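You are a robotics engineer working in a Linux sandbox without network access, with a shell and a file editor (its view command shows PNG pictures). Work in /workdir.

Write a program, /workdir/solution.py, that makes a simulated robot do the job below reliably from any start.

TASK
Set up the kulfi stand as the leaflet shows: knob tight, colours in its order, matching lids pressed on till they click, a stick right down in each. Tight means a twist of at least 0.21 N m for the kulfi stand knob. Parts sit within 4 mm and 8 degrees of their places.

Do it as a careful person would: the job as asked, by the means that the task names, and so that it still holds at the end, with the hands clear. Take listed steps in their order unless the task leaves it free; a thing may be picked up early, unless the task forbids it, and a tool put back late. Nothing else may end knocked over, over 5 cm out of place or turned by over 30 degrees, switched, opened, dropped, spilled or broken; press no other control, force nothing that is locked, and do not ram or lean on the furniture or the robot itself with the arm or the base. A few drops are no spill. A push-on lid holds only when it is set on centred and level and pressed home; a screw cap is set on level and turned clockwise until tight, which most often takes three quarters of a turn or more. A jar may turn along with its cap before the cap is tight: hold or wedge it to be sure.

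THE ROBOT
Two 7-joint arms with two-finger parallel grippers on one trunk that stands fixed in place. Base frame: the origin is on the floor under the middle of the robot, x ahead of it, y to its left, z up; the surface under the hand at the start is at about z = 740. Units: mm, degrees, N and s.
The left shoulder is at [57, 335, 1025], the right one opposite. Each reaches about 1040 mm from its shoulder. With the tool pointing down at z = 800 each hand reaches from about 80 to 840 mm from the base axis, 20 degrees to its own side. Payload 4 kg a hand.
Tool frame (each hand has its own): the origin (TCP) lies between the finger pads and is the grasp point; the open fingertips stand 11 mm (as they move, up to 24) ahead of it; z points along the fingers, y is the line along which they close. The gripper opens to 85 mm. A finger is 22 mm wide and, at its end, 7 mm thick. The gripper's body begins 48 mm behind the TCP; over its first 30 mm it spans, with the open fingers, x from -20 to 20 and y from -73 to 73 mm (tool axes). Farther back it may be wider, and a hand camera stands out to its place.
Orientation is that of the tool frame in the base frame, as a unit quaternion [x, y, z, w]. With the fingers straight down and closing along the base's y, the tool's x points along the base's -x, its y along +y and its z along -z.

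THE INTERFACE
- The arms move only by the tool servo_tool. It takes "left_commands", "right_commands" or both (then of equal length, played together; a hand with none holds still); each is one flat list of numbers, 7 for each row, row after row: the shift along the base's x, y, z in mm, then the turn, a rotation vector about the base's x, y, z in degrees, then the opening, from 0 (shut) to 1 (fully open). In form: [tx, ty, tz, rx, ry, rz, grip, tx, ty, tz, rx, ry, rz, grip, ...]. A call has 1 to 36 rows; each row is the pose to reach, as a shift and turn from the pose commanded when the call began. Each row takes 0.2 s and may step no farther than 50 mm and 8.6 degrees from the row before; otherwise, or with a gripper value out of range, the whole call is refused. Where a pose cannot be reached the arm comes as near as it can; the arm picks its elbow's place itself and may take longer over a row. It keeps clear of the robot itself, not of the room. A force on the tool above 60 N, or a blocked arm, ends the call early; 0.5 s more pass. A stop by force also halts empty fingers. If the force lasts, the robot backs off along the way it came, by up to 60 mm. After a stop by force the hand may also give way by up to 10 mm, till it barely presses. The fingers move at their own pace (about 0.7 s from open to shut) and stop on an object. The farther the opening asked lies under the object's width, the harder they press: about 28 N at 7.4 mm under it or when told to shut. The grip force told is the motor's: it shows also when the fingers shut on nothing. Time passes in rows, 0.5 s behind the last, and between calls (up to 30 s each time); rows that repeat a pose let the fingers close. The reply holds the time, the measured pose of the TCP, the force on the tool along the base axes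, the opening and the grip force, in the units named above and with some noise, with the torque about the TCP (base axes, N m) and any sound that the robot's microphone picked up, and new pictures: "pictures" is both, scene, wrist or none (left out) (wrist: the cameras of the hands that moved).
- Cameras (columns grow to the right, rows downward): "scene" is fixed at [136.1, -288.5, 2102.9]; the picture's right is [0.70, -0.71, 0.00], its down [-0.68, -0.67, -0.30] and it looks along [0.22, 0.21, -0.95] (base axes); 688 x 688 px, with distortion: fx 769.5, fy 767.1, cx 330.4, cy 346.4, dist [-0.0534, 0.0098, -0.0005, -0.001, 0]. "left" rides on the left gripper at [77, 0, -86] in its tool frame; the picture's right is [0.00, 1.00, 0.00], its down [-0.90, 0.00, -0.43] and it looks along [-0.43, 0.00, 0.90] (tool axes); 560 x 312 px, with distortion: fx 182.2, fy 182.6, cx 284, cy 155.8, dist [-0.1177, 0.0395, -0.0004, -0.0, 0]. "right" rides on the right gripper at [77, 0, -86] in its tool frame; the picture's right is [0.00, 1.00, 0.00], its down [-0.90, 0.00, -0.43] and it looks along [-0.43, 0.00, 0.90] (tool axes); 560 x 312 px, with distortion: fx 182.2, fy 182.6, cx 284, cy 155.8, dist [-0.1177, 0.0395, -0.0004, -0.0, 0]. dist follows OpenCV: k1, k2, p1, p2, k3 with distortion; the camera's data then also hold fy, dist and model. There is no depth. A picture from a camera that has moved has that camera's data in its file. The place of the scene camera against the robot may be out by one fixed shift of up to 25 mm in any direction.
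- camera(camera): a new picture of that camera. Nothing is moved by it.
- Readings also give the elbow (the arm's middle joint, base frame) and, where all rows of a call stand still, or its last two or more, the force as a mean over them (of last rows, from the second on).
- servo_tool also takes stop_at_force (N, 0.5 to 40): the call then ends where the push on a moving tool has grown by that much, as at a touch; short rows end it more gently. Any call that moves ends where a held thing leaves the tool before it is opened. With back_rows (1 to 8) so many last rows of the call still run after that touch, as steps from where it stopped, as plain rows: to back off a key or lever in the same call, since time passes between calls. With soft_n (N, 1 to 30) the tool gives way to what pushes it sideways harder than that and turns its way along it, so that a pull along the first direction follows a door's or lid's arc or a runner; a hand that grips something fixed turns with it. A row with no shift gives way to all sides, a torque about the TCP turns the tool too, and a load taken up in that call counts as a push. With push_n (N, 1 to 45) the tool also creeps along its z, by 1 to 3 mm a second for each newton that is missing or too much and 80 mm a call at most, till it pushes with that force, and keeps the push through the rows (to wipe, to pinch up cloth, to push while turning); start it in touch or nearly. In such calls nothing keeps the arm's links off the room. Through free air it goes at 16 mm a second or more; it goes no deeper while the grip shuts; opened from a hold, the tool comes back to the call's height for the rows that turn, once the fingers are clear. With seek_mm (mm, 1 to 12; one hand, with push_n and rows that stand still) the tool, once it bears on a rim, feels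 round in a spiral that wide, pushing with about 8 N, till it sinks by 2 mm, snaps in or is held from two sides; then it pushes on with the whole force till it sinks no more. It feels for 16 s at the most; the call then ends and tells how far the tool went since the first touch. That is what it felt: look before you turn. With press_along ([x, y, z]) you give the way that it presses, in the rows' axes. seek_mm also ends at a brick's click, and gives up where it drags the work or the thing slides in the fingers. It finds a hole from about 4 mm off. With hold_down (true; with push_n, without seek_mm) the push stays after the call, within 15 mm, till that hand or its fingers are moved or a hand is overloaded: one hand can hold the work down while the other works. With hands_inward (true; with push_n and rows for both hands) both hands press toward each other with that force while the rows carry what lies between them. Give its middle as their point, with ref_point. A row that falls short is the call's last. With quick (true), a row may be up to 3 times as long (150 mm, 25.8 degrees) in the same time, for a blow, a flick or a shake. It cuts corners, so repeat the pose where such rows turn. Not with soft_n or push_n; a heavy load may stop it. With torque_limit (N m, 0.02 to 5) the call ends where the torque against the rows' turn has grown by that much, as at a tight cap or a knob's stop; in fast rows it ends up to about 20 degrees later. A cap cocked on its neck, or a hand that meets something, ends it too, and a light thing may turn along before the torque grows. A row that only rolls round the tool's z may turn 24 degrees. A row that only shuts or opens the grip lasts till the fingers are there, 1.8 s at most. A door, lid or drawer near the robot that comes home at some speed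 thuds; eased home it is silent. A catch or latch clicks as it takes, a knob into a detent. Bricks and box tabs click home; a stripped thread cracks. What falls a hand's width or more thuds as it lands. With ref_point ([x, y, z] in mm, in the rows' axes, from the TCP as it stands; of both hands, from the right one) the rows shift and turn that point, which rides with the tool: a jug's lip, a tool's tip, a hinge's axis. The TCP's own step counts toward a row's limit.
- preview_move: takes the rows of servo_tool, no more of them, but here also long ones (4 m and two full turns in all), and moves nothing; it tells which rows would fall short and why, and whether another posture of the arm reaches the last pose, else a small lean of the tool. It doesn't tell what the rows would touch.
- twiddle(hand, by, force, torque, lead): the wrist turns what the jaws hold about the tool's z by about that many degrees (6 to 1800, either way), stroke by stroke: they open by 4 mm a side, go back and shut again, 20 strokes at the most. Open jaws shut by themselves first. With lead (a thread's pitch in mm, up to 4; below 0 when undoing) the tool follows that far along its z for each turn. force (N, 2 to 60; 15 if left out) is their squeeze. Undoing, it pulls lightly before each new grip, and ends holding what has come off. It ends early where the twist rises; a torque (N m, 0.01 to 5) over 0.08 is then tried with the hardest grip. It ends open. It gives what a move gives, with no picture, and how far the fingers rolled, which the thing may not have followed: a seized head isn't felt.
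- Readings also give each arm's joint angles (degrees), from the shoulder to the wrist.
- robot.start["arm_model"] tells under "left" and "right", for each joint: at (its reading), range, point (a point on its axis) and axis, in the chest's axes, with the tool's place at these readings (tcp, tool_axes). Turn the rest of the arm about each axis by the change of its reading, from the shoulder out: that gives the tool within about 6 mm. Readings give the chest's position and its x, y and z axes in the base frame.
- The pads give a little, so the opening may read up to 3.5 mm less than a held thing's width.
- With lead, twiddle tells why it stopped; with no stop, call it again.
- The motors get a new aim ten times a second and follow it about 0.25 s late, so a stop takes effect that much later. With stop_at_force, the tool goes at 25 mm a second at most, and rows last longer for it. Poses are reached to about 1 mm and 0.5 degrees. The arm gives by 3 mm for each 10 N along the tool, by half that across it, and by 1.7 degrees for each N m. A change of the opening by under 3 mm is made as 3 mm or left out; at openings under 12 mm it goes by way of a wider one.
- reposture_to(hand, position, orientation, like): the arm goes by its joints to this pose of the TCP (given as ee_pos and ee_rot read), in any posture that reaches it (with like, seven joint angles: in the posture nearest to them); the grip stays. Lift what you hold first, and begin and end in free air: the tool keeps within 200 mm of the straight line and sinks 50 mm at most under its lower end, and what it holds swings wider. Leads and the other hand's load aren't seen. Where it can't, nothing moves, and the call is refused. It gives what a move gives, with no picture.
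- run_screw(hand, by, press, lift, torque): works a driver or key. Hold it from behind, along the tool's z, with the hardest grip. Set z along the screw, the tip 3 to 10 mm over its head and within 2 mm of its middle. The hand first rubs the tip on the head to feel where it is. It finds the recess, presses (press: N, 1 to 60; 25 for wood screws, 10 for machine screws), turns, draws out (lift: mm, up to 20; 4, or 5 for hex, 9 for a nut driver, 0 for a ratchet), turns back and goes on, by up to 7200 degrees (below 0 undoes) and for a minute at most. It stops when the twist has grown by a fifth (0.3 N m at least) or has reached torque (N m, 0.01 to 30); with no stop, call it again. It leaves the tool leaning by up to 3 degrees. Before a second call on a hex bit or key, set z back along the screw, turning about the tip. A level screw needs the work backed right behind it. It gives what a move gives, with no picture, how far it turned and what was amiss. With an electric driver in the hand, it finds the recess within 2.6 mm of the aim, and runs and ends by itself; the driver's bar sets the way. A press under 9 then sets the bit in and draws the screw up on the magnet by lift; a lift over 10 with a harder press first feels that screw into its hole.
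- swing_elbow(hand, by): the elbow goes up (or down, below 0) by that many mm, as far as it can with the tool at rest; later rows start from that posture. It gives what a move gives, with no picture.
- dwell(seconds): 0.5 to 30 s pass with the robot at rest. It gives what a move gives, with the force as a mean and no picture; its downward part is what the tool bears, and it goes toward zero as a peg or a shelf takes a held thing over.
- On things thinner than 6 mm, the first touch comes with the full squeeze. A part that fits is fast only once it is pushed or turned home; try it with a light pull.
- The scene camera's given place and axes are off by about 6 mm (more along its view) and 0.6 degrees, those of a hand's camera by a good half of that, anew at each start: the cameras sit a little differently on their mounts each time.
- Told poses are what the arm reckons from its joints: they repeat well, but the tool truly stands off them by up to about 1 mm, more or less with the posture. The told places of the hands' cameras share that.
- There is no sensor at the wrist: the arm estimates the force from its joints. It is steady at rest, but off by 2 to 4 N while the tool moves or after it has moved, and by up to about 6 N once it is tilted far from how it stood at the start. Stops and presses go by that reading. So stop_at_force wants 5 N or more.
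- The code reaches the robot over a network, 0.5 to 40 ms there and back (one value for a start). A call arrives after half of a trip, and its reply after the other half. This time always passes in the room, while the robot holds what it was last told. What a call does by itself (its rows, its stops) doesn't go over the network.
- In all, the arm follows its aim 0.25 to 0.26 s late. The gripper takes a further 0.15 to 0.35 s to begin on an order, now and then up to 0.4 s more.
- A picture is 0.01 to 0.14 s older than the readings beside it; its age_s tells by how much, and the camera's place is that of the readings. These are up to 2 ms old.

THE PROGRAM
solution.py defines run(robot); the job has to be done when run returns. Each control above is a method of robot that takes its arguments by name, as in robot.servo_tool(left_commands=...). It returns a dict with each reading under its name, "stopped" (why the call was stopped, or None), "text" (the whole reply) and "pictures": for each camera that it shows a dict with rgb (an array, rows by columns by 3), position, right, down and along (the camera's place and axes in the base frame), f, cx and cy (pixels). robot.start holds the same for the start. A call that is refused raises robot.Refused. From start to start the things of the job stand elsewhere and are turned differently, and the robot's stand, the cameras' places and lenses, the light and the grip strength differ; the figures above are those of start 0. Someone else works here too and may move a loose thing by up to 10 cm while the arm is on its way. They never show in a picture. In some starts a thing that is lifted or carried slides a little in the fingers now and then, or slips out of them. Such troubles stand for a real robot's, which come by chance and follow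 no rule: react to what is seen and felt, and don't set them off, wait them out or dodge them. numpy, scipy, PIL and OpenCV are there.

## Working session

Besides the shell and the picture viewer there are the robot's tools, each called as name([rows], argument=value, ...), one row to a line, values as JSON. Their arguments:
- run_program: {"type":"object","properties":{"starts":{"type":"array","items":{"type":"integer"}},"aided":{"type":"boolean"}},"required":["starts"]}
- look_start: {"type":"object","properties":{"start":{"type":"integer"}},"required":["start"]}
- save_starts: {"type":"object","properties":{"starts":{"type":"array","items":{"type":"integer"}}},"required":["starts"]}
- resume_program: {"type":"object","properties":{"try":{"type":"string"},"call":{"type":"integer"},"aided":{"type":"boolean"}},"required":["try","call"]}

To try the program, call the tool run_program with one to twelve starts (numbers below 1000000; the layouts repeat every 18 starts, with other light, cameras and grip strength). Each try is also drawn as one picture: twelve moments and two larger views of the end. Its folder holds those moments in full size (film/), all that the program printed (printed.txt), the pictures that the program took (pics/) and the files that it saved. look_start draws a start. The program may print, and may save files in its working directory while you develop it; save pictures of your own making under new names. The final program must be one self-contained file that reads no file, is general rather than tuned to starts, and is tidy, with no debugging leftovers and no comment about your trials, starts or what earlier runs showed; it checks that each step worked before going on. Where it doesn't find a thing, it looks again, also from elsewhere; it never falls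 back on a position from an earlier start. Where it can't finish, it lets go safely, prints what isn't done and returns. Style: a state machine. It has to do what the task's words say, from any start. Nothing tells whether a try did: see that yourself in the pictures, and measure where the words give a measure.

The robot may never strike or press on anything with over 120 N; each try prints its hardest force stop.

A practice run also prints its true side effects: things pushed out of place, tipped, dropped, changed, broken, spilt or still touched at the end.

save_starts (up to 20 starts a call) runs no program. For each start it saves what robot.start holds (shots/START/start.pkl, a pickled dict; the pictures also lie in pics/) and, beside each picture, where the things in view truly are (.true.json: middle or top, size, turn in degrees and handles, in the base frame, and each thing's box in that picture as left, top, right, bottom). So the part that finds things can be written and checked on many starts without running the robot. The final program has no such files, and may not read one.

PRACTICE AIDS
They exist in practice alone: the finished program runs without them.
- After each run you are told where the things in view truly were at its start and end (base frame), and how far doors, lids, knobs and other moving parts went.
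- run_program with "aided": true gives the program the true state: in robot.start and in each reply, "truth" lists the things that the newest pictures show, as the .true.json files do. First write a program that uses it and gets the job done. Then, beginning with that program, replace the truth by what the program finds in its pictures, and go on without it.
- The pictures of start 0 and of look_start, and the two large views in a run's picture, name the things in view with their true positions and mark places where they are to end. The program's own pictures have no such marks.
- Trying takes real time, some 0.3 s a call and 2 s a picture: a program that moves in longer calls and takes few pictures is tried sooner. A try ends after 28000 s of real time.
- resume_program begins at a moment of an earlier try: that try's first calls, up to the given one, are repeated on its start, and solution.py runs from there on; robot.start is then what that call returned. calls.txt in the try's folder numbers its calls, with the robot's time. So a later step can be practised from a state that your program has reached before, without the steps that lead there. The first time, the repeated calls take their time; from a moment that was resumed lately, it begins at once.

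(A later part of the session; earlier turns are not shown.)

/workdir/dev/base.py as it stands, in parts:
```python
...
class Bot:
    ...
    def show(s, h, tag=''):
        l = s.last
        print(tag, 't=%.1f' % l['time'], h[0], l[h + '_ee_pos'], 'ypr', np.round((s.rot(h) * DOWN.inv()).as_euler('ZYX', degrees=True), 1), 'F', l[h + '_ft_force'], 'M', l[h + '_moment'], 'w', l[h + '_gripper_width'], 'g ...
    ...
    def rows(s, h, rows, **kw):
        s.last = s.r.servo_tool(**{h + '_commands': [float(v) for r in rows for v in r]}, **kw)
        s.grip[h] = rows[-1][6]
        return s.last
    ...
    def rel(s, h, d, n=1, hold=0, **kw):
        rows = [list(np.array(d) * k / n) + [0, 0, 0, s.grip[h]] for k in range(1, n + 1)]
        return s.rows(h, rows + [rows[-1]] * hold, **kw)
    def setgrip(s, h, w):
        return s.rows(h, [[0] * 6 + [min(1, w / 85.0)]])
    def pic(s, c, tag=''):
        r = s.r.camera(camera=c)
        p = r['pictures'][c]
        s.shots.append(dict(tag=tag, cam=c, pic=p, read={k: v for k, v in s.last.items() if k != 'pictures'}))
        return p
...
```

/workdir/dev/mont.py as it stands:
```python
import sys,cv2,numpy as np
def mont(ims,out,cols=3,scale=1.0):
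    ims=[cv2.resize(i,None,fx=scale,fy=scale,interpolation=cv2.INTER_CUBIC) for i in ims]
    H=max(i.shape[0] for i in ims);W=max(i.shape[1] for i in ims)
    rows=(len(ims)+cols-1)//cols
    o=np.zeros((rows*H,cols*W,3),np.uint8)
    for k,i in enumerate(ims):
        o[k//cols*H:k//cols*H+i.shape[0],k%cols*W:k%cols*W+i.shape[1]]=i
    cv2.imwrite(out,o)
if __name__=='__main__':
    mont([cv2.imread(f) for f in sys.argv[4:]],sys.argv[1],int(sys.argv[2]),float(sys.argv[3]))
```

run_program(starts=[6], aided=true)

```text
start 6: the program ran to its end; ended at 290 s after 57 calls; force stops 0; side effects: none; picture: runs/005_start6/film.png
truly, at the start (base frame, mm): kulfi stand middle [563.0, -75.0, 780.0], turned -94.0 degrees; holed kulfi plate middle [613.0, 225.0, 748.0], turned -136.0 degrees; filled kulfi mould middle [355.0, -76.0, 782.0], turned -96.0 degrees; kulfi stick middle [675.0, -220.0, 813.0], turned -74.0 degrees; filled kulfi mould middle [398.0, 149.0, 782.0], turned 69.0 degrees; kulfi stick middle [688.0, -258.0, 813.0], turned -74.0 degrees; filled kulfi mould middle [378.0, 235.0, 782.0], turned -11.0 degrees; kulfi stick middle [697.0, -297.0, 813.0], turned -74.0 degrees; filled kulfi mould middle [444.0, 217.0, 782.0], turned -90.0 degrees; kulfi stick middle [709.0, -335.0, 813.0], turned -74.0 degrees; filled kulfi mould middle [415.0, 51.0, 782.0], turned -109.0 degrees; kulfi stick middle [720.0, -374.0, 813.0], turned -74.0 degrees; filled kulfi mould middle [569.0, 59.0, 782.0], turned -89.0 degrees; kulfi stick middle [729.0, -412.0, 813.0], turned -74.0 degrees; kulfi stand knob middle [420.0, -93.0, 753.0], turned -143.0 degrees; kulfi mould lid middle [398.0, -400.0, 749.0], turned 105.0 degrees
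truly, at the end (base frame, mm): kulfi stand middle [561.0, -74.0, 780.0], turned 115.0 degrees; holed kulfi plate middle [561.0, -75.0, 800.0], turned 55.0 degrees; filled kulfi mould middle [355.0, -76.0, 782.0], turned -96.0 degrees; kulfi stick middle [675.0, -220.0, 813.0], turned -74.0 degrees; filled kulfi mould middle [398.0, 149.0, 782.0], turned 69.0 degrees; kulfi stick middle [688.0, -258.0, 813.0], turned -74.0 degrees; filled kulfi mould middle [378.0, 235.0, 782.0], turned -11.0 degrees; kulfi stick middle [697.0, -297.0, 813.0], turned -74.0 degrees; filled kulfi mould middle [444.0, 217.0, 782.0], turned -90.0 degrees; kulfi stick middle [709.0, -335.0, 813.0], turned -74.0 degrees; filled kulfi mould middle [415.0, 51.0, 782.0], turned -109.0 degrees; kulfi stick middle [720.0, -374.0, 813.0], turned -74.0 degrees; filled kulfi mould middle [569.0, 59.0, 782.0], turned -89.0 degrees; kulfi stick middle [729.0, -412.0, 813.0], turned -74.0 degrees; kulfi stand knob middle [561.0, -74.0, 821.0], turned 42.0 degrees; kulfi mould lid middle [398.0, -400.0, 749.0], turned 105.0 degrees
tilt': 0, 'foot_top_z': [815.0, 841.0]}]
twiddle t=108.3 r [561.6, -74.8, 846.3] ypr [-150.1    0.4   -0.6] F [-0.3, 1.0, 0.3] M [-0.22, -0.11, 0.02] w 48.4 gf 0.1 stop None {'fingers rolled': 720.0, 'strokes': 5}
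[{'name': 'kulfi stand knob', 'centre': [562.0, -75.0, 826.0], 'size': [33.0, 33.0, 26.0], 'yaw': -141.0, 'tilt': 0, 'foot_top_z': [813.0, 839.0]}] [{'name': 'kulfi stand', 'centre': [562.0, -75.0, 780.0], 'size': [176.0, 176.0, 81.0], 'yaw': -94.0, 'tilt': 0, 'foot_top_z': [740.0, 821.0]}, {'name': 'kulfi stand knob', 'centre': [562.0, -75.0, 826.0], 'size': [33.0, 33.0, 26.0], 'yaw': -141.0, 'tilt': 0, 'foot_top_z': [813.0, 839.0]}]
twiddle t=168.7 r [561.6, -74.5, 842.9] ypr [-150.8    0.4   -0. ] F [0.6, 1.9, -1.2] M [-0.25, 0.27, 0.05] w 48.0 gf 0.0 stop None {'fingers rolled': 720.0, 'strokes': 5}
[{'name': 'kulfi stand knob', 'centre': [562.0, -75.0, 823.0], 'size': [33.0, 33.0, 26.0], 'yaw': -139.0, 'tilt': 0, 'foot_top_z': [810.0, 836.0]}] [{'name': 'kulfi stand', 'centre': [562.0, -75.0, 780.0], 'size': [176.0, 176.0, 81.0], 'yaw': -94.0, 'tilt': 0, 'foot_top_z': [740.0, 821.0]}, {'name': 'kulfi stand knob', 'centre': [562.0, -75.0, 823.0], 'size': [33.0, 33.0, 26.0], 'yaw': -139.0, 'tilt': 0, 'foot_top_z': [810.0, 836.0]}]
twiddle t=228.8 r [562.2, -74.4, 841.8] ypr [-1.51e+02  1.00e-01  3.00e-01] F [0.5, 0.7, -0.8] M [-0.13, 0.1, 0.2] w 47.6 gf 0.1 stop None {'fingers rolled': 720.0, 'strokes': 5}
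[{'name': 'kulfi stand knob', 'centre': [562.0, -75.0, 821.0], 'size': [33.0, 33.0, 26.0], 'yaw': -136.0, 'tilt': 0, 'foot_top_z': [808.0, 834.0]}] [{'name': 'kulfi stand', 'centre': [562.0, -75.0, 780.0], 'size': [176.0, 176.0, 81.0], 'yaw': -94.0, 'tilt': 0, 'foot_top_z': [740.0, 821.0]}, {'name': 'kulfi stand knob', 'centre': [562.0, -75.0, 821.0], 'size': [33.0, 33.0, 26.0], 'yaw': -136.0, 'tilt': 0, 'foot_top_z': [808.0, 834.0]}]
twiddle t=288.3 r [561.3, -73.9, 840.3] ypr [-1.618e+02 -4.000e-01  1.000e-01] F [0.2, -0.9, -0.8] M [0.2, 0.09, 0.12] w 47.6 gf 0.1 stop None {'fingers rolled': 551.0, 'strokes': 6}
[{'name': 'kulfi stand knob', 'centre': [561.0, -74.0, 821.0], 'size': [33.0, 33.0, 26.0], 'yaw': 42.0, 'tilt': 0, 'foot_top_z': [808.0, 834.0]}] [{'name': 'kulfi stand', 'centre': [561.0, -74.0, 780.0], 'size': [176.0, 176.0, 81.0], 'yaw': 115.0, 'tilt': 0, 'foot_top_z': [740.0, 821.0]}, {'name': 'kulfi stand knob', 'centre': [561.0, -74.0, 821.0], 'size': [33.0, 33.0, 26.0], 'yaw': 42.0, 'tilt': 0, 'foot_top_z': [808.0, 834.0]}]
```

```bash
cd /workdir; cut -c1-330 runs/005_start6/printed.txt | head -24; python3 dev/mont.py v/a.png 3 1.2 $(ls runs/005_start6/pics/*t.png | tail -n +3 | head -15); cat runs/005_start6/calls.txt | tail -42 | tr '\n' ';'
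```

```text
home t=7.8 l [380.0, 519.6, 1020.3] ypr [29.8  0.2  0.2] F [0.3, 0.6, -1.6] M [-0.08, 0.06, 0.02] w 85.2 gf 0.0 stop None {}
[-36.6, 11.0, -7.1, 99.3, 1.5, 70.1, -0.6]
home t=15.6 r [380.0, -519.9, 1020.0] ypr [-30.3   0.3   0.1] F [0.9, 1.0, -0.6] M [-0.14, 0.44, 0.02] w 85.2 gf 0.0 stop None {}
[-7.0, 11.0, 29.0, 100.3, -5.7, 70.3, 7.3]
at plate t=21.6 l [612.9, 226.3, 771.8] ypr [-0.1 -0.  -0.1] F [-0.1, 0.8, -0.1] M [-0.16, 0.0, -0.03] w 55.2 gf 0.0 stop None {}
grip t=23.4 l [612.9, 226.2, 771.8] ypr [-0.1 -0.  -0.1] F [0.5, 0.6, 0.3] M [-0.15, 0.05, 0.0] w 28.3 gf 28.6 stop None {}
lift t=24.8 l [611.9, 226.6, 900.2] ypr [-0.1  0.1  0.1] F [0.0, 0.3, -2.7] M [-0.04, 0.02, -0.07] w 28.3 gf 28.8 stop None {}
over t=32.4 l [561.9, -74.3, 858.0] ypr [-18.4  -0.3   0.1] F [0.2, 2.1, -0.7] M [-0.27, 0.11, -0.14] w 28.3 gf 28.9 stop None {}
down t=34.9 l [562.3, -74.6, 823.9] ypr [-18.4  -0.3   0.1] F [-1.7, 1.7, -1.3] M [-0.25, -0.11, -0.01] w 28.3 gf 28.9 stop stopped in row 8 (left hand): the force on the tool changed by as much as was asked; the commanded pose now lies on the row's line, as far along as the tool got {}
[{'name': 'holed kulfi plate', 'centre': [563.0, -74.0, 800.0], 'size': [177.0, 176.0, 16.0], 'yaw': -154.0, 'tilt': 0, 'foot_top_z': [792.0, 808.0]}] [{'name': 'kulfi stand', 'centre': [563.0, -75.0, 780.0], 'size': [176.0, 176.0, 81.0], 'yaw': -94.0, 'tilt': 0, 'foot_top_z': [740.0, 821.0]}, {'name': 'kulfi stand knob', 'centr
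open t=36.1 l [562.3, -74.6, 823.9] ypr [-18.4  -0.3   0.1] F [-1.4, 1.8, -1.5] M [-0.27, -0.1, 0.0] w 50.1 gf 0.0 stop None {}
[{'name': 'holed kulfi plate', 'centre': [563.0, -74.0, 800.0], 'size': [177.0, 176.0, 16.0], 'yaw': -154.0, 'tilt': 0, 'foot_top_z': [792.0, 808.0]}] [{'name': 'kulfi stand', 'centre': [563.0, -75.0, 780.0], 'size': [176.0, 176.0, 81.0], 'yaw': -94.0, 'tilt': 0, 'foot_top_z': [740.0, 821.0]}, {'name': 'kulfi stand knob', 'centr
grip t=50.0 r [420.1, -92.3, 773.9] ypr [30.3  0.3  0.1] F [-1.6, 2.1, -0.7] M [-0.28, -0.11, 0.04] w 32.4 gf 28.8 stop None {}
lift t=51.4 r [418.5, -93.5, 900.5] ypr [30.2  0.1  0.3] F [-0.2, 1.0, -1.5] M [-0.29, 0.07, -0.08] w 32.4 gf 29.3 stop None {}
over t=55.7 r [562.4, -74.0, 862.4] ypr [30.2  0.1 -0.2] F [-1.0, 1.9, -1.0] M [-0.31, 0.0, 0.05] w 32.4 gf 29.0 stop None {}
[{'name': 'kulfi stand knob', 'centre': [563.0, -74.0, 842.0], 'size': [33.0, 33.0, 26.0], 'yaw': -142.0, 'tilt': 1, 'foot_top_z': [829.0, 855.0]}] [{'name': 'kulfi stand', 'centre': [563.0, -75.0, 780.0], 'size': [176.0, 176.0, 81.0], 'yaw': -94.0, 'tilt': 0, 'foot_top_z': [740.0, 821.0]}, {'name': 'kulfi stand knob', 'centre':
down t=57.6 r [562.3, -74.1, 849.0] ypr [30.2  0.1 -0.2] F [1.3, 1.5, 0.1] M [-0.28, 0.28, 0.06] w 32.4 gf 28.5 stop stopped in row 7 (right hand): the force on the tool changed by as much as was asked; the commanded pose now lies on the row's line, as far along as the tool got {}
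[{'name': 'kulfi stand knob', 'centre': [562.0, -74.0, 828.0], 'size': [33.0, 33.0, 26.0], 'yaw': -142.0, 'tilt': 0, 'foot_top_z': [815.0, 841.0]}] [{'name': 'kulfi stand', 'centre': [562.0, -74.0, 780.0], 'size': [176.0, 176.0, 81.0], 'yaw': -94.0, 'tilt': 0, 'foot_top_z': [740.0, 821.0]}, {'name': 'kulfi stand knob', 'centre':
twiddle t=108.3 r [561.6, -74.8, 846.3] ypr [-150.1    0.4   -0.6] F [-0.3, 1.0, 0.3] M [-0.22, -0.11, 0.02] w 48.4 gf 0.1 stop None {'fingers rolled': 720.0, 'strokes': 5}
[{'name': 'kulfi stand knob', 'centre': [562.0, -75.0, 826.0], 'size': [33.0, 33.0, 26.0], 'yaw': -141.0, 'tilt': 0, 'foot_top_z': [813.0, 839.0]}] [{'name': 'kulfi stand', 'centre': [562.0, -75.0, 780.0], 'size': [176.0, 176.0, 81.0], 'yaw': -94.0, 'tilt': 0, 'foot_top_z': [740.0, 821.0]}, {'name': 'kulfi stand knob', 'centre':
twiddle t=168.7 r [561.6, -74.5, 842.9] ypr [-150.8    0.4   -0. ] F [0.6, 1.9, -1.2] M [-0.25, 0.27, 0.05] w 48.0 gf 0.0 stop None {'fingers rolled': 720.0, 'strokes': 5}
[{'name': 'kulfi stand knob', 'centre': [562.0, -75.0, 823.0], 'size': [33.0, 33.0, 26.0], 'yaw': -139.0, 'tilt': 0, 'foot_top_z': [810.0, 836.0]}] [{'name': 'kulfi stand', 'centre': [562.0, -75.0, 780.0], 'size': [176.0, 176.0, 81.0], 'yaw': -94.0, 'tilt': 0, 'foot_top_z': [740.0, 821.0]}, {'name': 'kulfi stand knob', 'centre':
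twiddle t=228.8 r [562.2, -74.4, 841.8] ypr [-1.51e+02  1.00e-01  3.00e-01] F [0.5, 0.7, -0.8] M [-0.13, 0.1, 0.2] w 47.6 gf 0.1 stop None {'fingers rolled': 720.0, 'strokes': 5}
[{'name': 'kulfi stand knob', 'centre': [562.0, -75.0, 821.0], 'size': [33.0, 33.0, 26.0], 'yaw': -136.0, 'tilt': 0, 'foot_top_z': [808.0, 834.0]}] [{'name': 'kulfi stand', 'centre': [562.0, -75.0, 780.0], 'size': [176.0, 176.0, 81.0], 'yaw': -94.0, 'tilt': 0, 'foot_top_z': [740.0, 821.0]}, {'name': 'kulfi stand knob', 'centre':
16 31.7 s servo_tool;17 32.4 s servo_tool;18 32.5 s camera;19 34.9 s servo_tool;20 34.9 s camera;21 36.1 s servo_tool;22 37.0 s servo_tool;23 37.0 s camera;24 37.0 s camera;25 41.5 s servo_tool;26 44.6 s servo_tool;27 44.6 s camera;28 45.7 s servo_tool;29 45.8 s camera;30 46.5 s servo_tool;31 47.2 s servo_tool;32 47.9 s servo_tool;33 48.7 s servo_tool;34 48.7 s camera;35 50.0 s servo_tool;36 50.0 s camera;37 51.4 s servo_tool;38 51.4 s camera;39 52.8 s servo_tool;40 52.8 s camera;41 53.5 s servo_tool;42 54.2 s servo_tool;43 55.0 s servo_tool;44 55.7 s servo_tool;45 55.7 s camera;46 57.6 s servo_tool;47 57.7 s camera;48 108.3 s twiddle;49 108.4 s camera;50 168.7 s twiddle;51 168.8 s camera;52 228.8 s twiddle;53 228.8 s camera;54 288.3 s twiddle;55 288.3 s camera;56 289.7 s servo_tool;57 289.7 s camera;
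```

View /workdir/v/a.png

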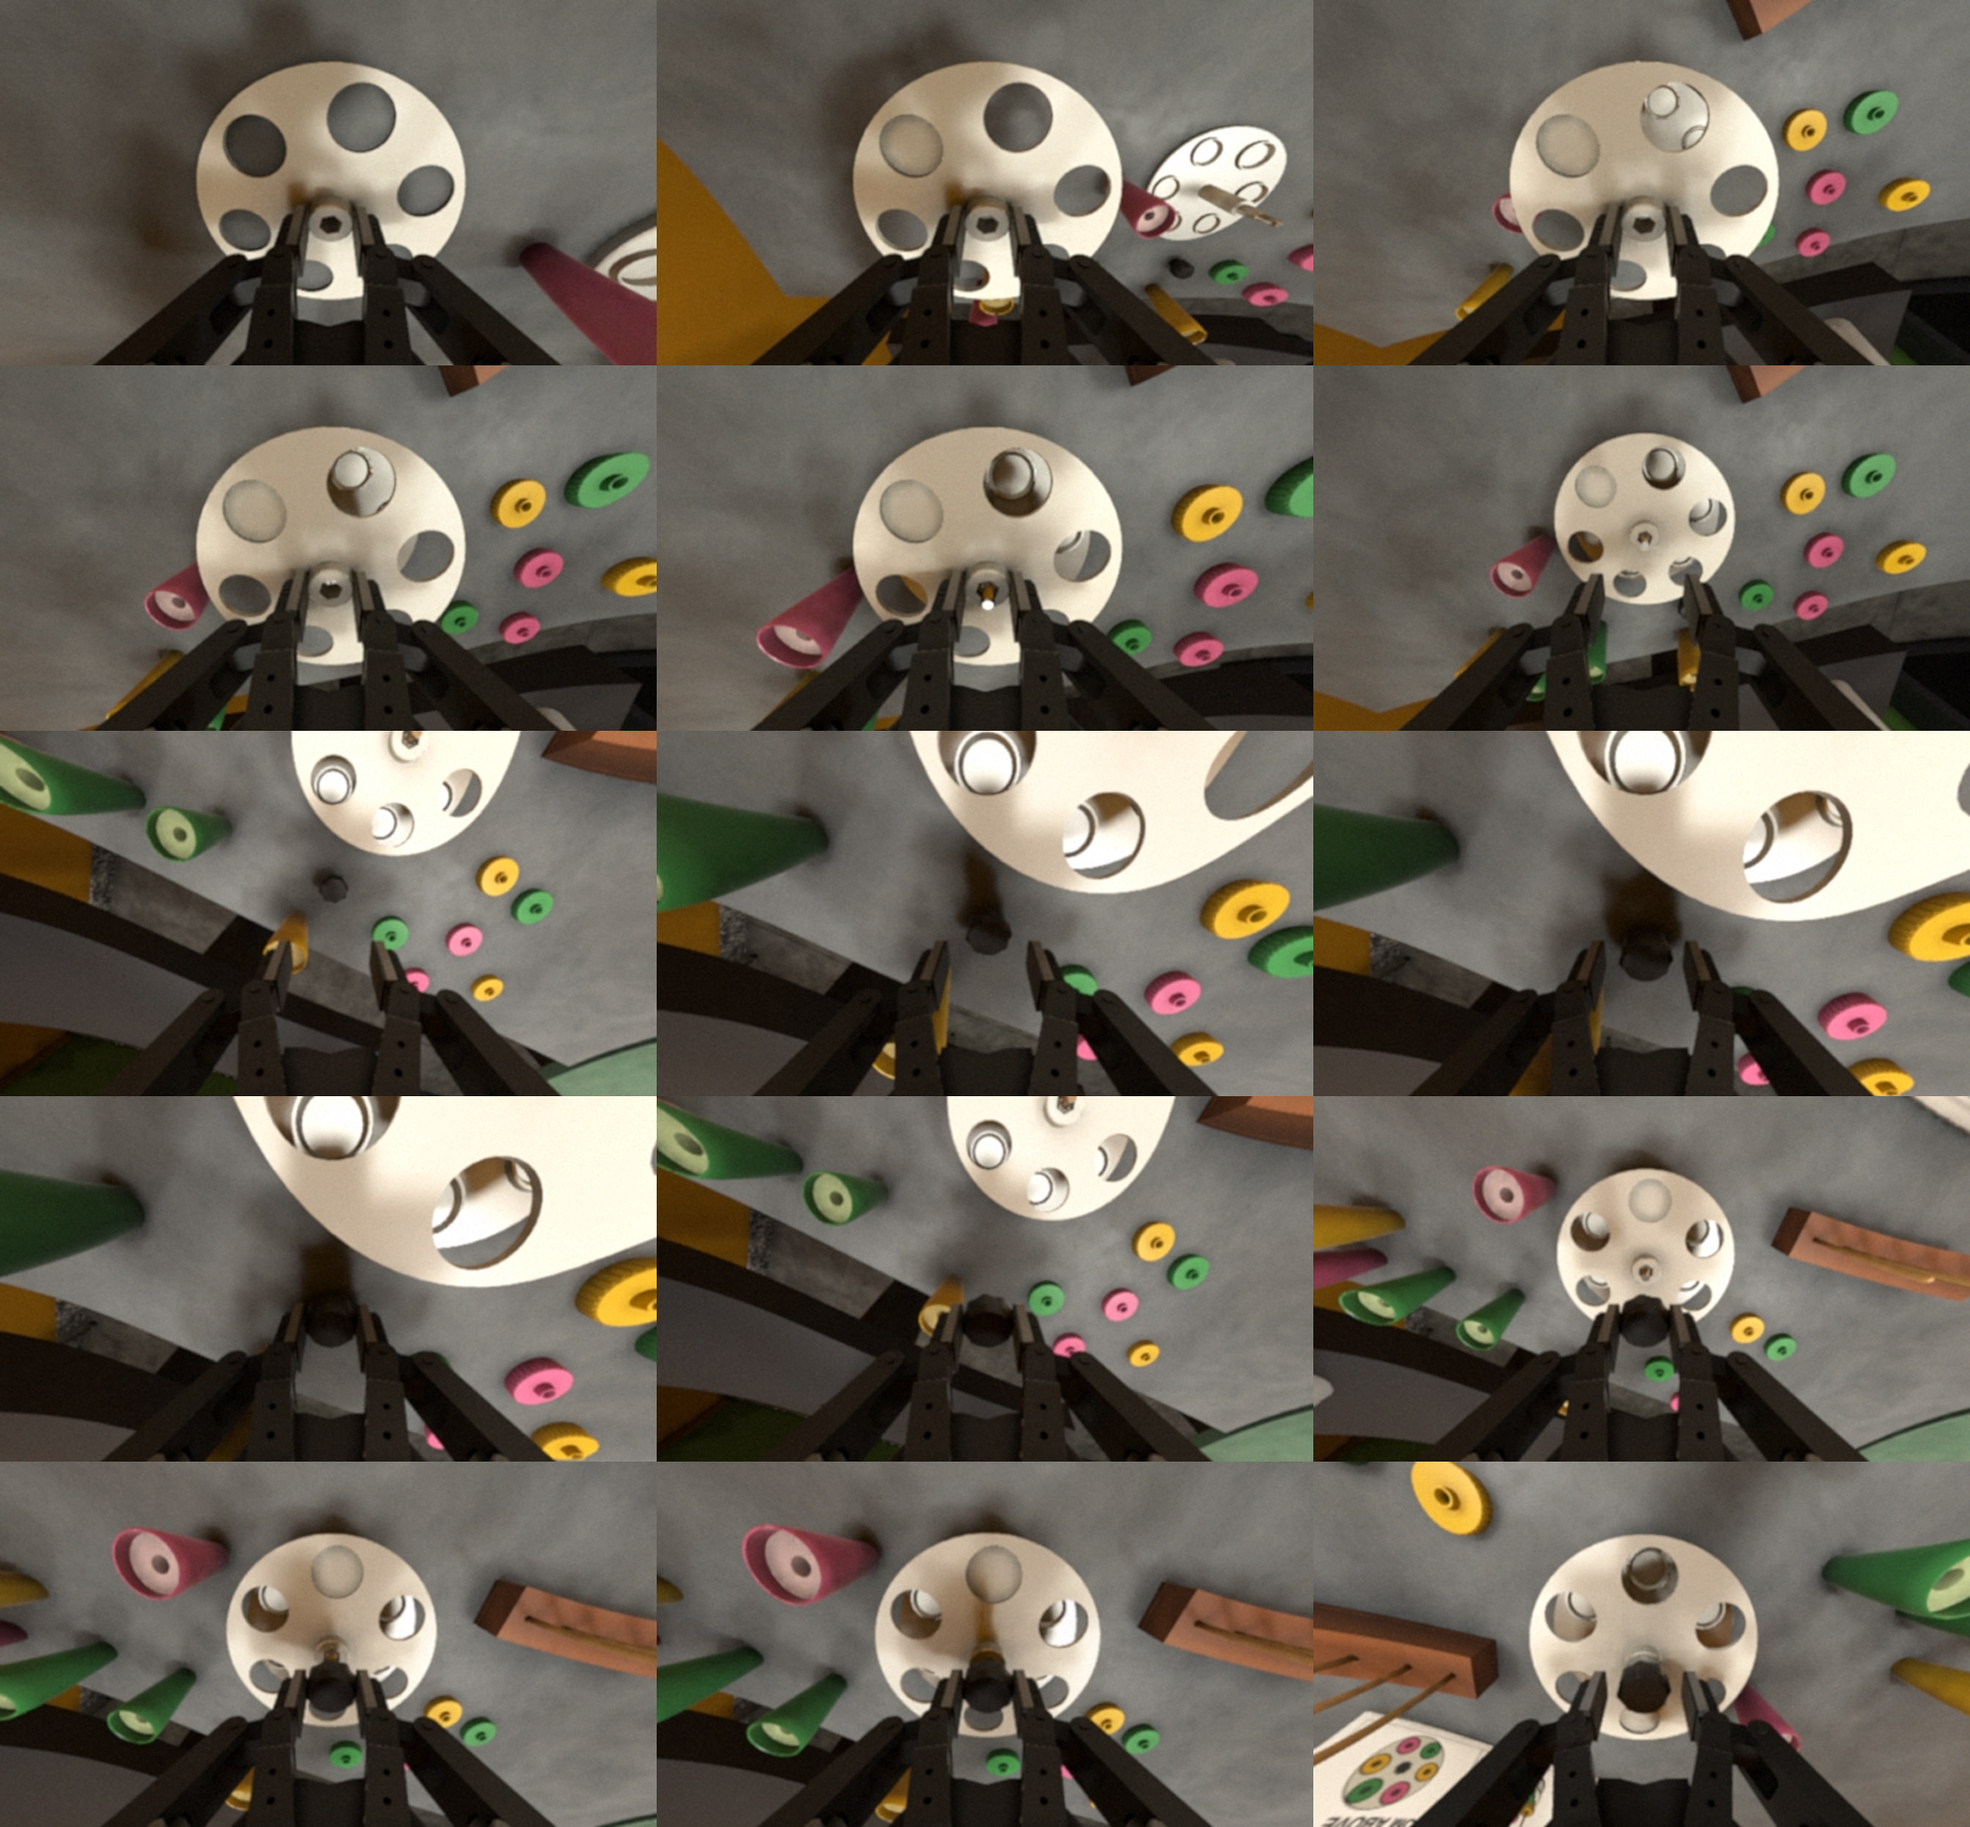

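```bash
cd /workdir/dev; cat > e4.py <<'EOF'
import time
def run(robot):
    b = Bot(robot); h = 'right'; S = [561.65, -73.9]
    T0 = time.time()
    def tr():
        print('   wall %.1f' % (time.time() - T0), b.last[h + '_joint angles'], [(t['name'][-5:], t['centre'], t['yaw'], t['foot_top_z'][0]) for t in b.last['truth'] if 'stand' in t['name'] or 'plate' in t['name']])
    def roll(a, step=24, dz=0, **kw):
        n = math.ceil(abs(a) / step)
        b.rows(h, [[0, 0, dz * k / n, 0, 0, a * k / n, b.grip[h]] for k in range(1, n + 1)], **kw); b.show(h, 'roll %d' % a); tr()
    roll(-165, dz=-165/360*1.25, torque_limit=.15)
    for i in range(6):
        b.setgrip(h, 42); roll(315); b.setgrip(h, 0); b.show(h, 'grip')
        roll(-315, dz=-315/360*1.25, torque_limit=.15)
    b.setgrip(h, 42); roll(315); b.setgrip(h, 0); b.show(h, 'grip')
    b.rel(h, [0, 0, -5], n=2, hold=2); b.show(h, 'press')
    roll(-80, step=10, torque_limit=.15)
    for i in range(16):
        roll(-6, step=3)
        if abs(b.last[h + '_moment'][2]) > .7: break
    b.pic(h)
EOF
cat base.py e4.py > ../solution.py
```

```text
(no output)
```

resume_program(try="005_start6", call=47, aided=true)

```text
start 6: the program ran to its end; ended at 147 s after 47 calls; force stops 0; side effects: ku knob is still touched; picture: runs/006_start6/film.png
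truly, at the start (base frame, mm): kulfi stand middle [563.0, -75.0, 780.0], turned -94.0 degrees; holed kulfi plate middle [613.0, 225.0, 748.0], turned -136.0 degrees; filled kulfi mould middle [355.0, -76.0, 782.0], turned -96.0 degrees; kulfi stick middle [675.0, -220.0, 813.0], turned -74.0 degrees; filled kulfi mould middle [398.0, 149.0, 782.0], turned 69.0 degrees; kulfi stick middle [688.0, -258.0, 813.0], turned -74.0 degrees; filled kulfi mould middle [378.0, 235.0, 782.0], turned -11.0 degrees; kulfi stick middle [697.0, -297.0, 813.0], turned -74.0 degrees; filled kulfi mould middle [444.0, 217.0, 782.0], turned -90.0 degrees; kulfi stick middle [709.0, -335.0, 813.0], turned -74.0 degrees; filled kulfi mould middle [415.0, 51.0, 782.0], turned -109.0 degrees; kulfi stick middle [720.0, -374.0, 813.0], turned -74.0 degrees; filled kulfi mould middle [569.0, 59.0, 782.0], turned -89.0 degrees; kulfi stick middle [729.0, -412.0, 813.0], turned -74.0 degrees; kulfi stand knob middle [420.0, -93.0, 753.0], turned -143.0 degrees; kulfi mould lid middle [398.0, -400.0, 749.0], turned 105.0 degrees
truly, at the end (base frame, mm): kulfi stand middle [561.0, -74.0, 780.0], turned -106.0 degrees; holed kulfi plate middle [561.0, -74.0, 800.0], turned -166.0 degrees; filled kulfi mould middle [355.0, -76.0, 782.0], turned -96.0 degrees; kulfi stick middle [675.0, -220.0, 813.0], turned -74.0 degrees; filled kulfi mould middle [398.0, 149.0, 782.0], turned 69.0 degrees; kulfi stick middle [688.0, -258.0, 813.0], turned -74.0 degrees; filled kulfi mould middle [378.0, 235.0, 782.0], turned -11.0 degrees; kulfi stick middle [697.0, -297.0, 813.0], turned -74.0 degrees; filled kulfi mould middle [444.0, 217.0, 782.0], turned -90.0 degrees; kulfi stick middle [709.0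, -335.0, 813.0], turned -74.0 degrees; filled kulfi mould middle [415.0, 51.0, 782.0], turned -109.0 degrees; kulfi stick middle [720.0, -374.0, 813.0], turned -74.0 degrees; filled kulfi mould middle [569.0, 59.0, 782.0], turned -89.0 degrees; kulfi stick middle [729.0, -412.0, 813.0], turned -74.0 degrees; kulfi stand knob middle [561.0, -74.0, 824.0], turned -108.0 degrees; kulfi mould lid middle [398.0, -400.0, 749.0], turned 105.0 degrees
, 43.0] [('stand', [561.0, -74.0, 780.0], -106.0, 740.0), ('plate', [561.0, -74.0, 800.0], -166.0, 792.0), (' knob', [561.0, -74.0, 824.0], -66.0, 811.0)]
roll -6 t=141.4 r [560.5, -73.2, 844.8] ypr [109.3  -0.2  -0. ] F [2.2, 1.6, 7.7] M [-0.17, 0.38, 0.26] w 32.4 gf 28.8 stop None {}
   wall 168.5 [-4.2, 77.6, -91.9, 75.8, 78.3, 94.8, 36.9] [('stand', [561.0, -74.0, 780.0], -106.0, 740.0), ('plate', [561.0, -74.0, 800.0], -166.0, 792.0), (' knob', [561.0, -74.0, 824.0], -72.0, 811.0)]
roll -6 t=142.3 r [560.5, -73.2, 844.8] ypr [103.1  -0.2  -0. ] F [1.1, 2.2, 5.9] M [-0.39, 0.05, 0.31] w 32.4 gf 28.9 stop None {}
   wall 170.8 [-4.3, 77.1, -91.2, 75.9, 77.6, 94.1, 31.0] [('stand', [561.0, -74.0, 780.0], -106.0, 740.0), ('plate', [561.0, -74.0, 800.0], -166.0, 792.0), (' knob', [561.0, -74.0, 824.0], -78.0, 811.0)]
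roll -6 t=143.2 r [560.5, -73.2, 844.8] ypr [97.2 -0.2 -0. ] F [1.3, 0.1, 8.4] M [0.02, 0.44, 0.03] w 32.4 gf 28.9 stop None {}
   wall 173.1 [-4.4, 76.6, -90.4, 75.9, 77.0, 93.4, 25.2] [('stand', [561.0, -74.0, 780.0], -106.0, 740.0), ('plate', [561.0, -74.0, 800.0], -166.0, 792.0), (' knob', [561.0, -74.0, 824.0], -84.0, 811.0)]
roll -6 t=144.1 r [560.5, -73.2, 844.8] ypr [91.2 -0.3 -0. ] F [-0.7, 0.3, 7.8] M [0.06, -0.19, 0.01] w 32.4 gf 28.7 stop None {}
   wall 176.0 [-4.5, 76.7, -90.6, 76.0, 77.2, 93.5, 19.2] [('stand', [561.0, -74.0, 780.0], -106.0, 740.0), ('plate', [561.0, -74.0, 800.0], -166.0, 792.0), (' knob', [561.0, -74.0, 824.0], -90.0, 811.0)]
roll -6 t=145.3 r [560.5, -73.2, 844.8] ypr [85.2 -0.3  0. ] F [0.2, -0.1, 7.1] M [0.1, 0.36, 0.14] w 32.4 gf 28.4 stop None {}
   wall 178.7 [-4.5, 76.2, -89.8, 76.0, 76.5, 92.8, 13.3] [('stand', [561.0, -74.0, 780.0], -106.0, 740.0), ('plate', [561.0, -74.0, 800.0], -166.0, 792.0), (' knob', [561.0, -74.0, 824.0], -96.0, 811.0)]
roll -6 t=146.3 r [560.6, -73.1, 844.7] ypr [79.2 -0.3  0. ] F [0.2, 1.3, 7.5] M [-0.12, 0.43, -0.05] w 32.4 gf 28.6 stop None {}
   wall 181.1 [-4.5, 76.2, -89.8, 76.1, 76.5, 92.8, 7.3] [('stand', [561.0, -74.0, 780.0], -106.0, 740.0), ('plate', [561.0, -74.0, 800.0], -166.0, 792.0), (' knob', [561.0, -74.0, 824.0], -102.0, 811.0)]
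roll -6 t=147.2 r [560.6, -73.2, 844.7] ypr [73.1 -0.4 -0. ] F [0.9, 1.4, 8.0] M [-0.14, -0.08, 0.25] w 32.4 gf 29.1 stop None {}
   wall 183.2 [-4.6, 75.7, -88.9, 76.2, 75.8, 92.0, 1.3] [('stand', [561.0, -74.0, 780.0], -106.0, 740.0), ('plate', [561.0, -74.0, 800.0], -166.0, 792.0), (' knob', [561.0, -74.0, 824.0], -108.0, 811.0)]
```

```bash
cd /workdir; sed -e "s/the commanded pose.*//" -e "s/('plate[^)]*),//" runs/006_start6/printed.txt | cut -c1-260 | head -62
```

```text
roll -165 t=61.3 r [561.6, -73.6, 848.4] ypr [-1.348e+02 -1.000e-01 -0.000e+00] F [-0.4, -0.5, -2.4] M [0.19, 0.05, -0.03] w 32.4 gf 28.7 stop None {}
   wall 8.7 [58.1, 59.5, 67.3, 78.4, -54.6, 77.2, -124.9] [('stand', [561.0, -74.0, 780.0], -95.0, 740.0),  (' knob', [561.0, -74.0, 828.0], 54.0, 815.0)]
roll 315 t=67.9 r [562.1, -74.0, 848.6] ypr [-1.797e+02  1.000e-01 -1.000e-01] F [-0.5, 0.2, -1.3] M [0.07, 0.08, 0.05] w 42.4 gf 0.1 stop None {}
   wall 20.6 [0.4, 58.0, -57.2, 75.8, 48.7, 71.5, 120.7] [('stand', [561.0, -74.0, 780.0], -95.0, 740.0),  (' knob', [561.0, -74.0, 828.0], 54.0, 815.0)]
grip t=69.2 r [561.8, -73.4, 848.5] ypr [-1.797e+02  0.000e+00 -1.000e-01] F [-0.1, 1.0, -1.1] M [0.14, 0.18, 0.13] w 32.4 gf 29.1 stop None {}
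roll -315 t=74.3 r [561.8, -73.9, 847.4] ypr [-1.351e+02  1.000e-01  1.000e-01] F [0.6, 0.4, -0.4] M [-0.14, 0.32, 0.04] w 32.0 gf 29.4 stop None {}
   wall 36.7 [56.8, 57.2, 62.5, 78.8, -50.9, 73.9, -127.1] [('stand', [561.0, -75.0, 780.0], -98.0, 740.0),  (' knob', [561.0, -75.0, 827.0], 99.0, 814.0)]
roll 315 t=80.7 r [562.7, -73.9, 848.0] ypr [-1.795e+02 -1.000e-01 -2.000e-01] F [0.9, 0.9, -0.8] M [-0.04, 0.27, 0.1] w 42.4 gf 0.0 stop None {}
   wall 46.2 [-1.4, 61.2, -63.8, 75.5, 54.3, 75.2, 117.8] [('stand', [561.0, -75.0, 780.0], -98.0, 740.0),  (' knob', [561.0, -75.0, 827.0], 99.0, 814.0)]
grip t=81.8 r [562.4, -74.0, 847.5] ypr [-1.797e+02 -1.000e-01 -1.000e-01] F [0.3, -1.4, 0.1] M [0.04, 0.32, 0.13] w 32.4 gf 28.7 stop None {}
roll -315 t=86.8 r [562.5, -74.0, 846.4] ypr [-135.     0.2    0.2] F [-0.6, -0.4, 0.7] M [0.02, -0.16, 0.05] w 32.0 gf 28.9 stop None {}
   wall 61.1 [57.7, 58.7, 65.5, 78.8, -53.2, 75.5, -125.7] [('stand', [561.0, -75.0, 780.0], -102.0, 740.0),  (' knob', [561.0, -75.0, 826.0], 144.0, 813.0)]
roll 315 t=93.0 r [563.0, -73.8, 846.3] ypr [-1.797e+02  1.000e-01 -3.000e-01] F [0.1, 0.2, 0.2] M [0.0, 0.15, 0.04] w 42.4 gf 0.1 stop None {}
   wall 69.7 [-1.8, 62.1, -65.4, 75.7, 55.9, 75.7, 117.0] [('stand', [561.0, -75.0, 780.0], -102.0, 740.0),  (' knob', [561.0, -75.0, 826.0], 144.0, 813.0)]
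grip t=94.6 r [562.6, -74.9, 845.9] ypr [-1.797e+02 -1.000e-01  1.000e-01] F [0.6, -1.5, -1.5] M [-0.22, 0.25, 0.04] w 32.0 gf 28.7 stop None {}
roll -315 t=100.1 r [562.1, -73.6, 845.0] ypr [-134.8    0.     0.3] F [-2.2, -0.9, 0.2] M [-0.2, -0.09, 0.06] w 32.0 gf 28.5 stop None {}
   wall 87.1 [59.8, 63.0, 73.4, 78.9, -59.7, 80.5, -122.3] [('stand', [561.0, -75.0, 780.0], -106.0, 740.0),  (' knob', [561.0, -75.0, 825.0], -170.0, 812.0)]
roll 315 t=106.2 r [562.9, -73.6, 845.5] ypr [-179.7    0.3    0. ] F [0.2, -0.1, -0.9] M [0.04, 0.16, 0.03] w 42.0 gf 0.0 stop None {}
   wall 95.7 [-0.9, 60.7, -62.3, 75.9, 53.7, 73.9, 118.0] [('stand', [561.0, -75.0, 780.0], -106.0, 740.0),  (' knob', [561.0, -75.0, 825.0], -170.0, 812.0)]
grip t=108.0 r [562.5, -74.1, 844.9] ypr [-1.797e+02  3.000e-01  1.000e-01] F [1.5, -3.3, -0.6] M [0.04, 0.23, -0.1] w 32.0 gf 28.7 stop None {}
roll -315 t=108.9 r [561.5, -72.8, 844.9] ypr [ 1.751e+02 -1.000e-01  1.000e-01] F [-1.4, 1.9, -0.8] M [-0.19, 0.06, -0.17] w 32.0 gf 29.3 stop stopped in row 2 (right hand): the torque grew by the amount asked; 
   wall 101.5 [0.2, 59.2, -58.9, 75.7, 50.5, 72.5, 114.3] [('stand', [560.0, -73.0, 780.0], -106.0, 740.0),  (' knob', [560.0, -73.0, 825.0], -175.0, 812.0)]
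roll 315 t=114.1 r [561.0, -74.6, 845.1] ypr [-1.105e+02  1.000e-01  2.000e-01] F [1.4, 1.8, -0.4] M [-0.24, 0.28, -0.05] w 42.0 gf 0.1 stop None {'right hand out of reach, approached as far as the arm can': 'row 4 (row 4: joint 7 at its end (1 is at the shoul
   wall 108.1 [-1.2, 90.0, -112.8, 76.4, 95.9, 112.0, 175.5] [('stand', [560.0, -73.0, 780.0], -106.0, 740.0),  (' knob', [560.0, -73.0, 825.0], -175.0, 812.0)]
grip t=115.7 r [560.4, -74.0, 845.5] ypr [-110.3    0.2   -0. ] F [-1.4, 3.3, 0.3] M [-0.27, 0.25, -0.02] w 30.4 gf 28.6 stop None {}
roll -315 t=117.1 r [560.4, -74.1, 845.4] ypr [-1.416e+02  1.000e-01  1.000e-01] F [1.3, 0.0, -1.3] M [-0.37, 0.21, 0.24] w 30.4 gf 28.6 stop stopped in row 3 (right hand): the torque grew by the amount asked; 
   wall 115.9 [-3.8, 81.2, -97.9, 76.1, 83.4, 99.7, 144.9] [('stand', [562.0, -74.0, 780.0], -106.0, 740.0),  (' knob', [562.0, -74.0, 825.0], 152.0, 812.0)]
roll 315 t=119.7 r [560.1, -73.5, 845.3] ypr [-1.105e+02  1.000e-01  1.000e-01] F [0.9, 1.6, -0.8] M [-0.27, 0.2, -0.11] w 41.6 gf 0.1 stop None {'right hand out of reach, approached as far as the arm can': 'row 2 (row 2: joint 7 at its end (1 is at the should
   wall 120.0 [-2.8, 85.4, -104.9, 76.3, 89.1, 105.4, 175.4] [('stand', [562.0, -74.0, 780.0], -106.0, 740.0),  (' knob', [562.0, -74.0, 825.0], 152.0, 812.0)]
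grip t=121.3 r [560.6, -73.8, 845.5] ypr [-1.105e+02  1.000e-01  1.000e-01] F [3.5, -0.3, -0.2] M [-0.32, 0.29, -0.02] w 32.4 gf 29.4 stop None {}
roll -315 t=123.9 r [560.4, -73.4, 845.0] ypr [ 1.646e+02 -1.000e-01  1.000e-01] F [0.1, 1.7, -0.8] M [-0.1, 0.12, 0.07] w 32.4 gf 29.1 stop stopped in row 5 (right hand): the torque grew by the amount asked; 
   wall 130.1 [1.0, 57.7, -55.9, 76.0, 47.8, 70.8, 105.2] [('stand', [561.0, -74.0, 780.0], -106.0, 740.0),  (' knob', [561.0, -74.0, 824.0], 68.0, 811.0)]
roll 315 t=127.5 r [560.0, -73.3, 844.5] ypr [-110.9    0.     0. ] F [-0.1, 1.8, -1.2] M [-0.43, 0.18, 0.2] w 42.4 gf 0.0 stop None {'right hand out of reach, approached as far as the arm can': 'row 4 (row 4: joint 7 at its end (1 is at the shoulder); short b
   wall 136.5 [-3.2, 84.0, -102.4, 76.1, 87.0, 103.4, 175.2] [('stand', [561.0, -74.0, 780.0], -106.0, 740.0),  (' knob', [561.0, -74.0, 824.0], 67.0, 811.0)]
grip t=128.6 r [560.4, -73.6, 845.3] ypr [-110.9    0.     0.2] F [2.3, 1.2, -1.6] M [-0.37, 0.17, 0.15] w 32.4 gf 28.6 stop None {}
press t=130.0 r [560.4, -73.6, 845.3] ypr [-110.9    0.     0.2] F [0.0, 0.0, 6.8] M [-0.4, 0.27, 0.14] w 32.4 gf 28.9 stop None {}
roll -80 t=132.1 r [560.3, -73.3, 845.0] ypr [1.696e+02 1.000e-01 1.000e-01] F [-1.9, -1.4, 8.5] M [-0.04, 0.17, -0.01] w 32.4 gf 28.5 stop None {}
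   wall 146.9 [-3.9, 79.8, -95.5, 75.9, 81.4, 97.8, 96.5] [('stand', [561.0, -74.0, 780.0], -106.0, 740.0),  (' knob', [561.0, -74.0, 824.0], -12.0, 811.0)]
roll -6 t=133.0 r [560.3, -73.3, 845.0] ypr [ 1.633e+02  1.000e-01 -0.000e+00] F [-0.8, -0.6, 9.3] M [-0.15, 0.21, 0.16] w 32.4 gf 28.7 stop None {}
   wall 148.9 [-4.0, 79.3, -94.8, 76.0, 80.8, 97.2, 90.3] [('stand', [561.0, -74.0, 780.0], -106.0, 740.0),  (' knob', [561.0, -74.0, 824.0], -18.0, 811.0)]
roll -6 t=133.9 r [560.3, -73.3, 845.0] ypr [ 1.573e+02  1.000e-01 -0.000e+00] F [-0.3, -0.8, 8.3] M [-0.2, 0.4, 0.19] w 32.4 gf 28.7 stop None {}
   wall 150.9 [-4.0, 78.9, -94.1, 75.9, 80.2, 96.6, 84.4] [('stand', [561.0, -74.0, 780.0], -106.0, 740.0),  (' knob', [561.0, -74.0, 824.0], -24.0, 811.0)]
roll -6 t=134.9 r [560.4, -73.3, 845.0] ypr [ 1.513e+02 -2.000e-01  1.000e-01] F [-1.4, -1.9, 7.6] M [-0.02, 0.26, 0.1] w 32.4 gf 29.0 stop None {}
   wall 152.9 [-4.0, 79.1, -94.5, 75.7, 80.3, 97.0, 78.6] [('stand', [561.0, -74.0, 780.0], -106.0, 740.0),  (' knob', [561.0, -74.0, 824.0], -30.0, 811.0)]
roll -6 t=135.8 r [560.4, -73.2, 845.0] ypr [ 1.453e+02 -1.000e-01  0.000e+00] F [-2.4, -0.2, 7.2] M [-0.21, -0.01, -0.01] w 32.4 gf 28.5 stop None {}
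   wall 155.1 [-4.0, 78.7, -93.7, 75.7, 79.8, 96.4, 72.7] [('stand', [561.0, -74.0, 780.0], -106.0, 740.0),  (' knob', [561.0, -74.0, 824.0], -36.0, 811.0)]
roll -6 t=136.7 r [560.4, -73.2, 845.0] ypr [ 1.394e+02 -1.000e-01  1.000e-01] F [0.1, -1.7, 7.4] M [0.12, 0.68, -0.09] w 32.4 gf 29.0 stop None {}
   wall 158.2 [-4.0, 78.7, -93.8, 75.7, 79.9, 96.4, 66.8] [('stand', [561.0, -74.0, 780.0], -106.0, 740.0),  (' knob', [561.0, -74.0, 824.0], -42.0, 811.0)]
roll -6 t=137.7 r [560.4, -73.2, 844.9] ypr [ 1.333e+02 -1.000e-01  0.000e+00] F [-0.4, -0.9, 6.9] M [0.07, 0.23, 0.04] w 32.4 gf 28.9 stop None {}
   wall 160.2 [-4.1, 78.3, -93.1, 75.7, 79.3, 95.8, 60.8] [('stand', [561.0, -74.0, 780.0], -106.0, 740.0),  (' knob', [561.0, -74.0, 824.0], -48.0, 811.0)]
roll -6 t=138.6 r [560.5, -73.2, 844.9] ypr [ 1.272e+02 -1.000e-01  1.000e-01] F [-0.6, -1.4, 8.7] M [-0.29, 0.23, -0.03] w 32.4 gf 28.8 stop None {}
   wall 162.3 [-4.1, 77.8, -92.3, 75.7, 78.6, 95.2, 54.8] [('stand', [561.0, -74.0, 780.0], -106.0, 740.0),  (' knob', [561.0, -74.0, 824.0], -54.0, 811.0)]
roll -6 t=139.5 r [560.5, -73.2, 844.9] ypr [ 1.213e+02 -1.000e-01  1.000e-01] F [0.4, 2.0, 8.1] M [-0.43, 0.05, 0.04] w 32.4 gf 29.0 stop None {}
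   wall 164.4 [-4.2, 78.0, -92.6, 75.8, 78.8, 95.3, 48.9] [('stand', [561.0, -74.0, 780.0], -106.0, 740.0),  (' knob', [561.0, -74.0, 824.0], -60.0, 811.0)]
roll -6 t=140.4 r [560.5, -73.2, 844.9] ypr [115.3  -0.2  -0. ] F [0.5, 1.1, 7.0] M [-0.2, 0.26, 0.0] w 32.4 gf 28.6 stop None {}
   wall 166.5 [-4.2, 77.5, -91.8, 75.8, 78.2, 94.7, 43.0] [('stand', [561.0, -74.0, 780.0], -106.0, 740.0),  (' knob', [561.0, -74.0, 824.0], -66.0, 811.0)]
roll -6 t=141.4 r [560.5, -73.2, 844.8] ypr [109.3  -0.2  -0. ] F [2.2, 1.6, 7.7] M [-0.17, 0.38, 0.26] w 32.4 gf 28.8 stop None {}
   wall 168.5 [-4.2, 77.6, -91.9, 75.8, 78.3, 94.8, 36.9] [('stand', [561.0, -74.0, 780.0], -106.0, 740.0),  (' knob', [561.0, -74.0, 824.0], -72.0, 811.0)]
roll -6 t=142.3 r [560.5, -73.2, 844.8] ypr [103.1  -0.2  -0. ] F [1.1, 2.2, 5.9] M [-0.39, 0.05, 0.31] w 32.4 gf 28.9 stop None {}
   wall 170.8 [-4.3, 77.1, -91.2, 75.9, 77.6, 94.1, 31.0] [('stand', [561.0, -74.0, 780.0], -106.0, 740.0),  (' knob', [561.0, -74.0, 824.0], -78.0, 811.0)]
roll -6 t=143.2 r [560.5, -73.2, 844.8] ypr [97.2 -0.2 -0. ] F [1.3, 0.1, 8.4] M [0.02, 0.44, 0.03] w 32.4 gf 28.9 stop None {}
   wall 173.1 [-4.4, 76.6, -90.4, 75.9, 77.0, 93.4, 25.2] [('stand', [561.0, -74.0, 780.0], -106.0, 740.0),  (' knob', [561.0, -74.0, 824.0], -84.0, 811.0)]
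```

```bash
cd /workdir/dev; cat > e4.py <<'EOF'
import time
def run(robot):
    b = Bot(robot); h = 'right'; S = [561.65, -73.9]
    T0 = time.time()
    def tr():
        print('   wall %.1f' % (time.time() - T0), b.last[h + '_joint angles'], [(t['name'][-5:], t['centre'], t['yaw'], t['foot_top_z'][0]) for t in b.last['truth'] if 'stand' in t['name']])
    def roll(a, step=24, dz=0, **kw):
        n = math.ceil(abs(a) / step)
        b.rows(h, [[0, 0, dz * k / n, 0, 0, a * k / n, b.grip[h]] for k in range(1, n + 1)], **kw); b.show(h, 'roll %d' % a); tr()
    def back(a, up, press):
        n = math.ceil(abs(a) / 24); o = 41 / 85
        b.rows(h, [[0, 0, up, 0, 0, 0, 0], [0, 0, up, 0, 0, 0, o]] + [[0, 0, up, 0, 0, a * k / n, o] for k in range(1, n + 1)] + [[0, 0, up, 0, 0, a, 0], [0, 0, up - press, 0, 0, a, 0]]); b.show(h, 'back'); tr()
    b.rel(h, [0, 0, -4]); b.show(h)
    roll(-140, dz=-140/360*1.25)
    for i in range(7):
        back(270, 4, 4)
        roll(-270, dz=-270/360*1.25)
    back(270, 4, 8)
    roll(-110, step=10, torque_limit=.45)
    for i in range(12):
        roll(-10, step=3)
        if abs(b.last[h + '_moment'][2]) > 1.2: break
    b.pic(h)
EOF
cat base.py e4.py > ../solution.py
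```

```text
(no output)
```

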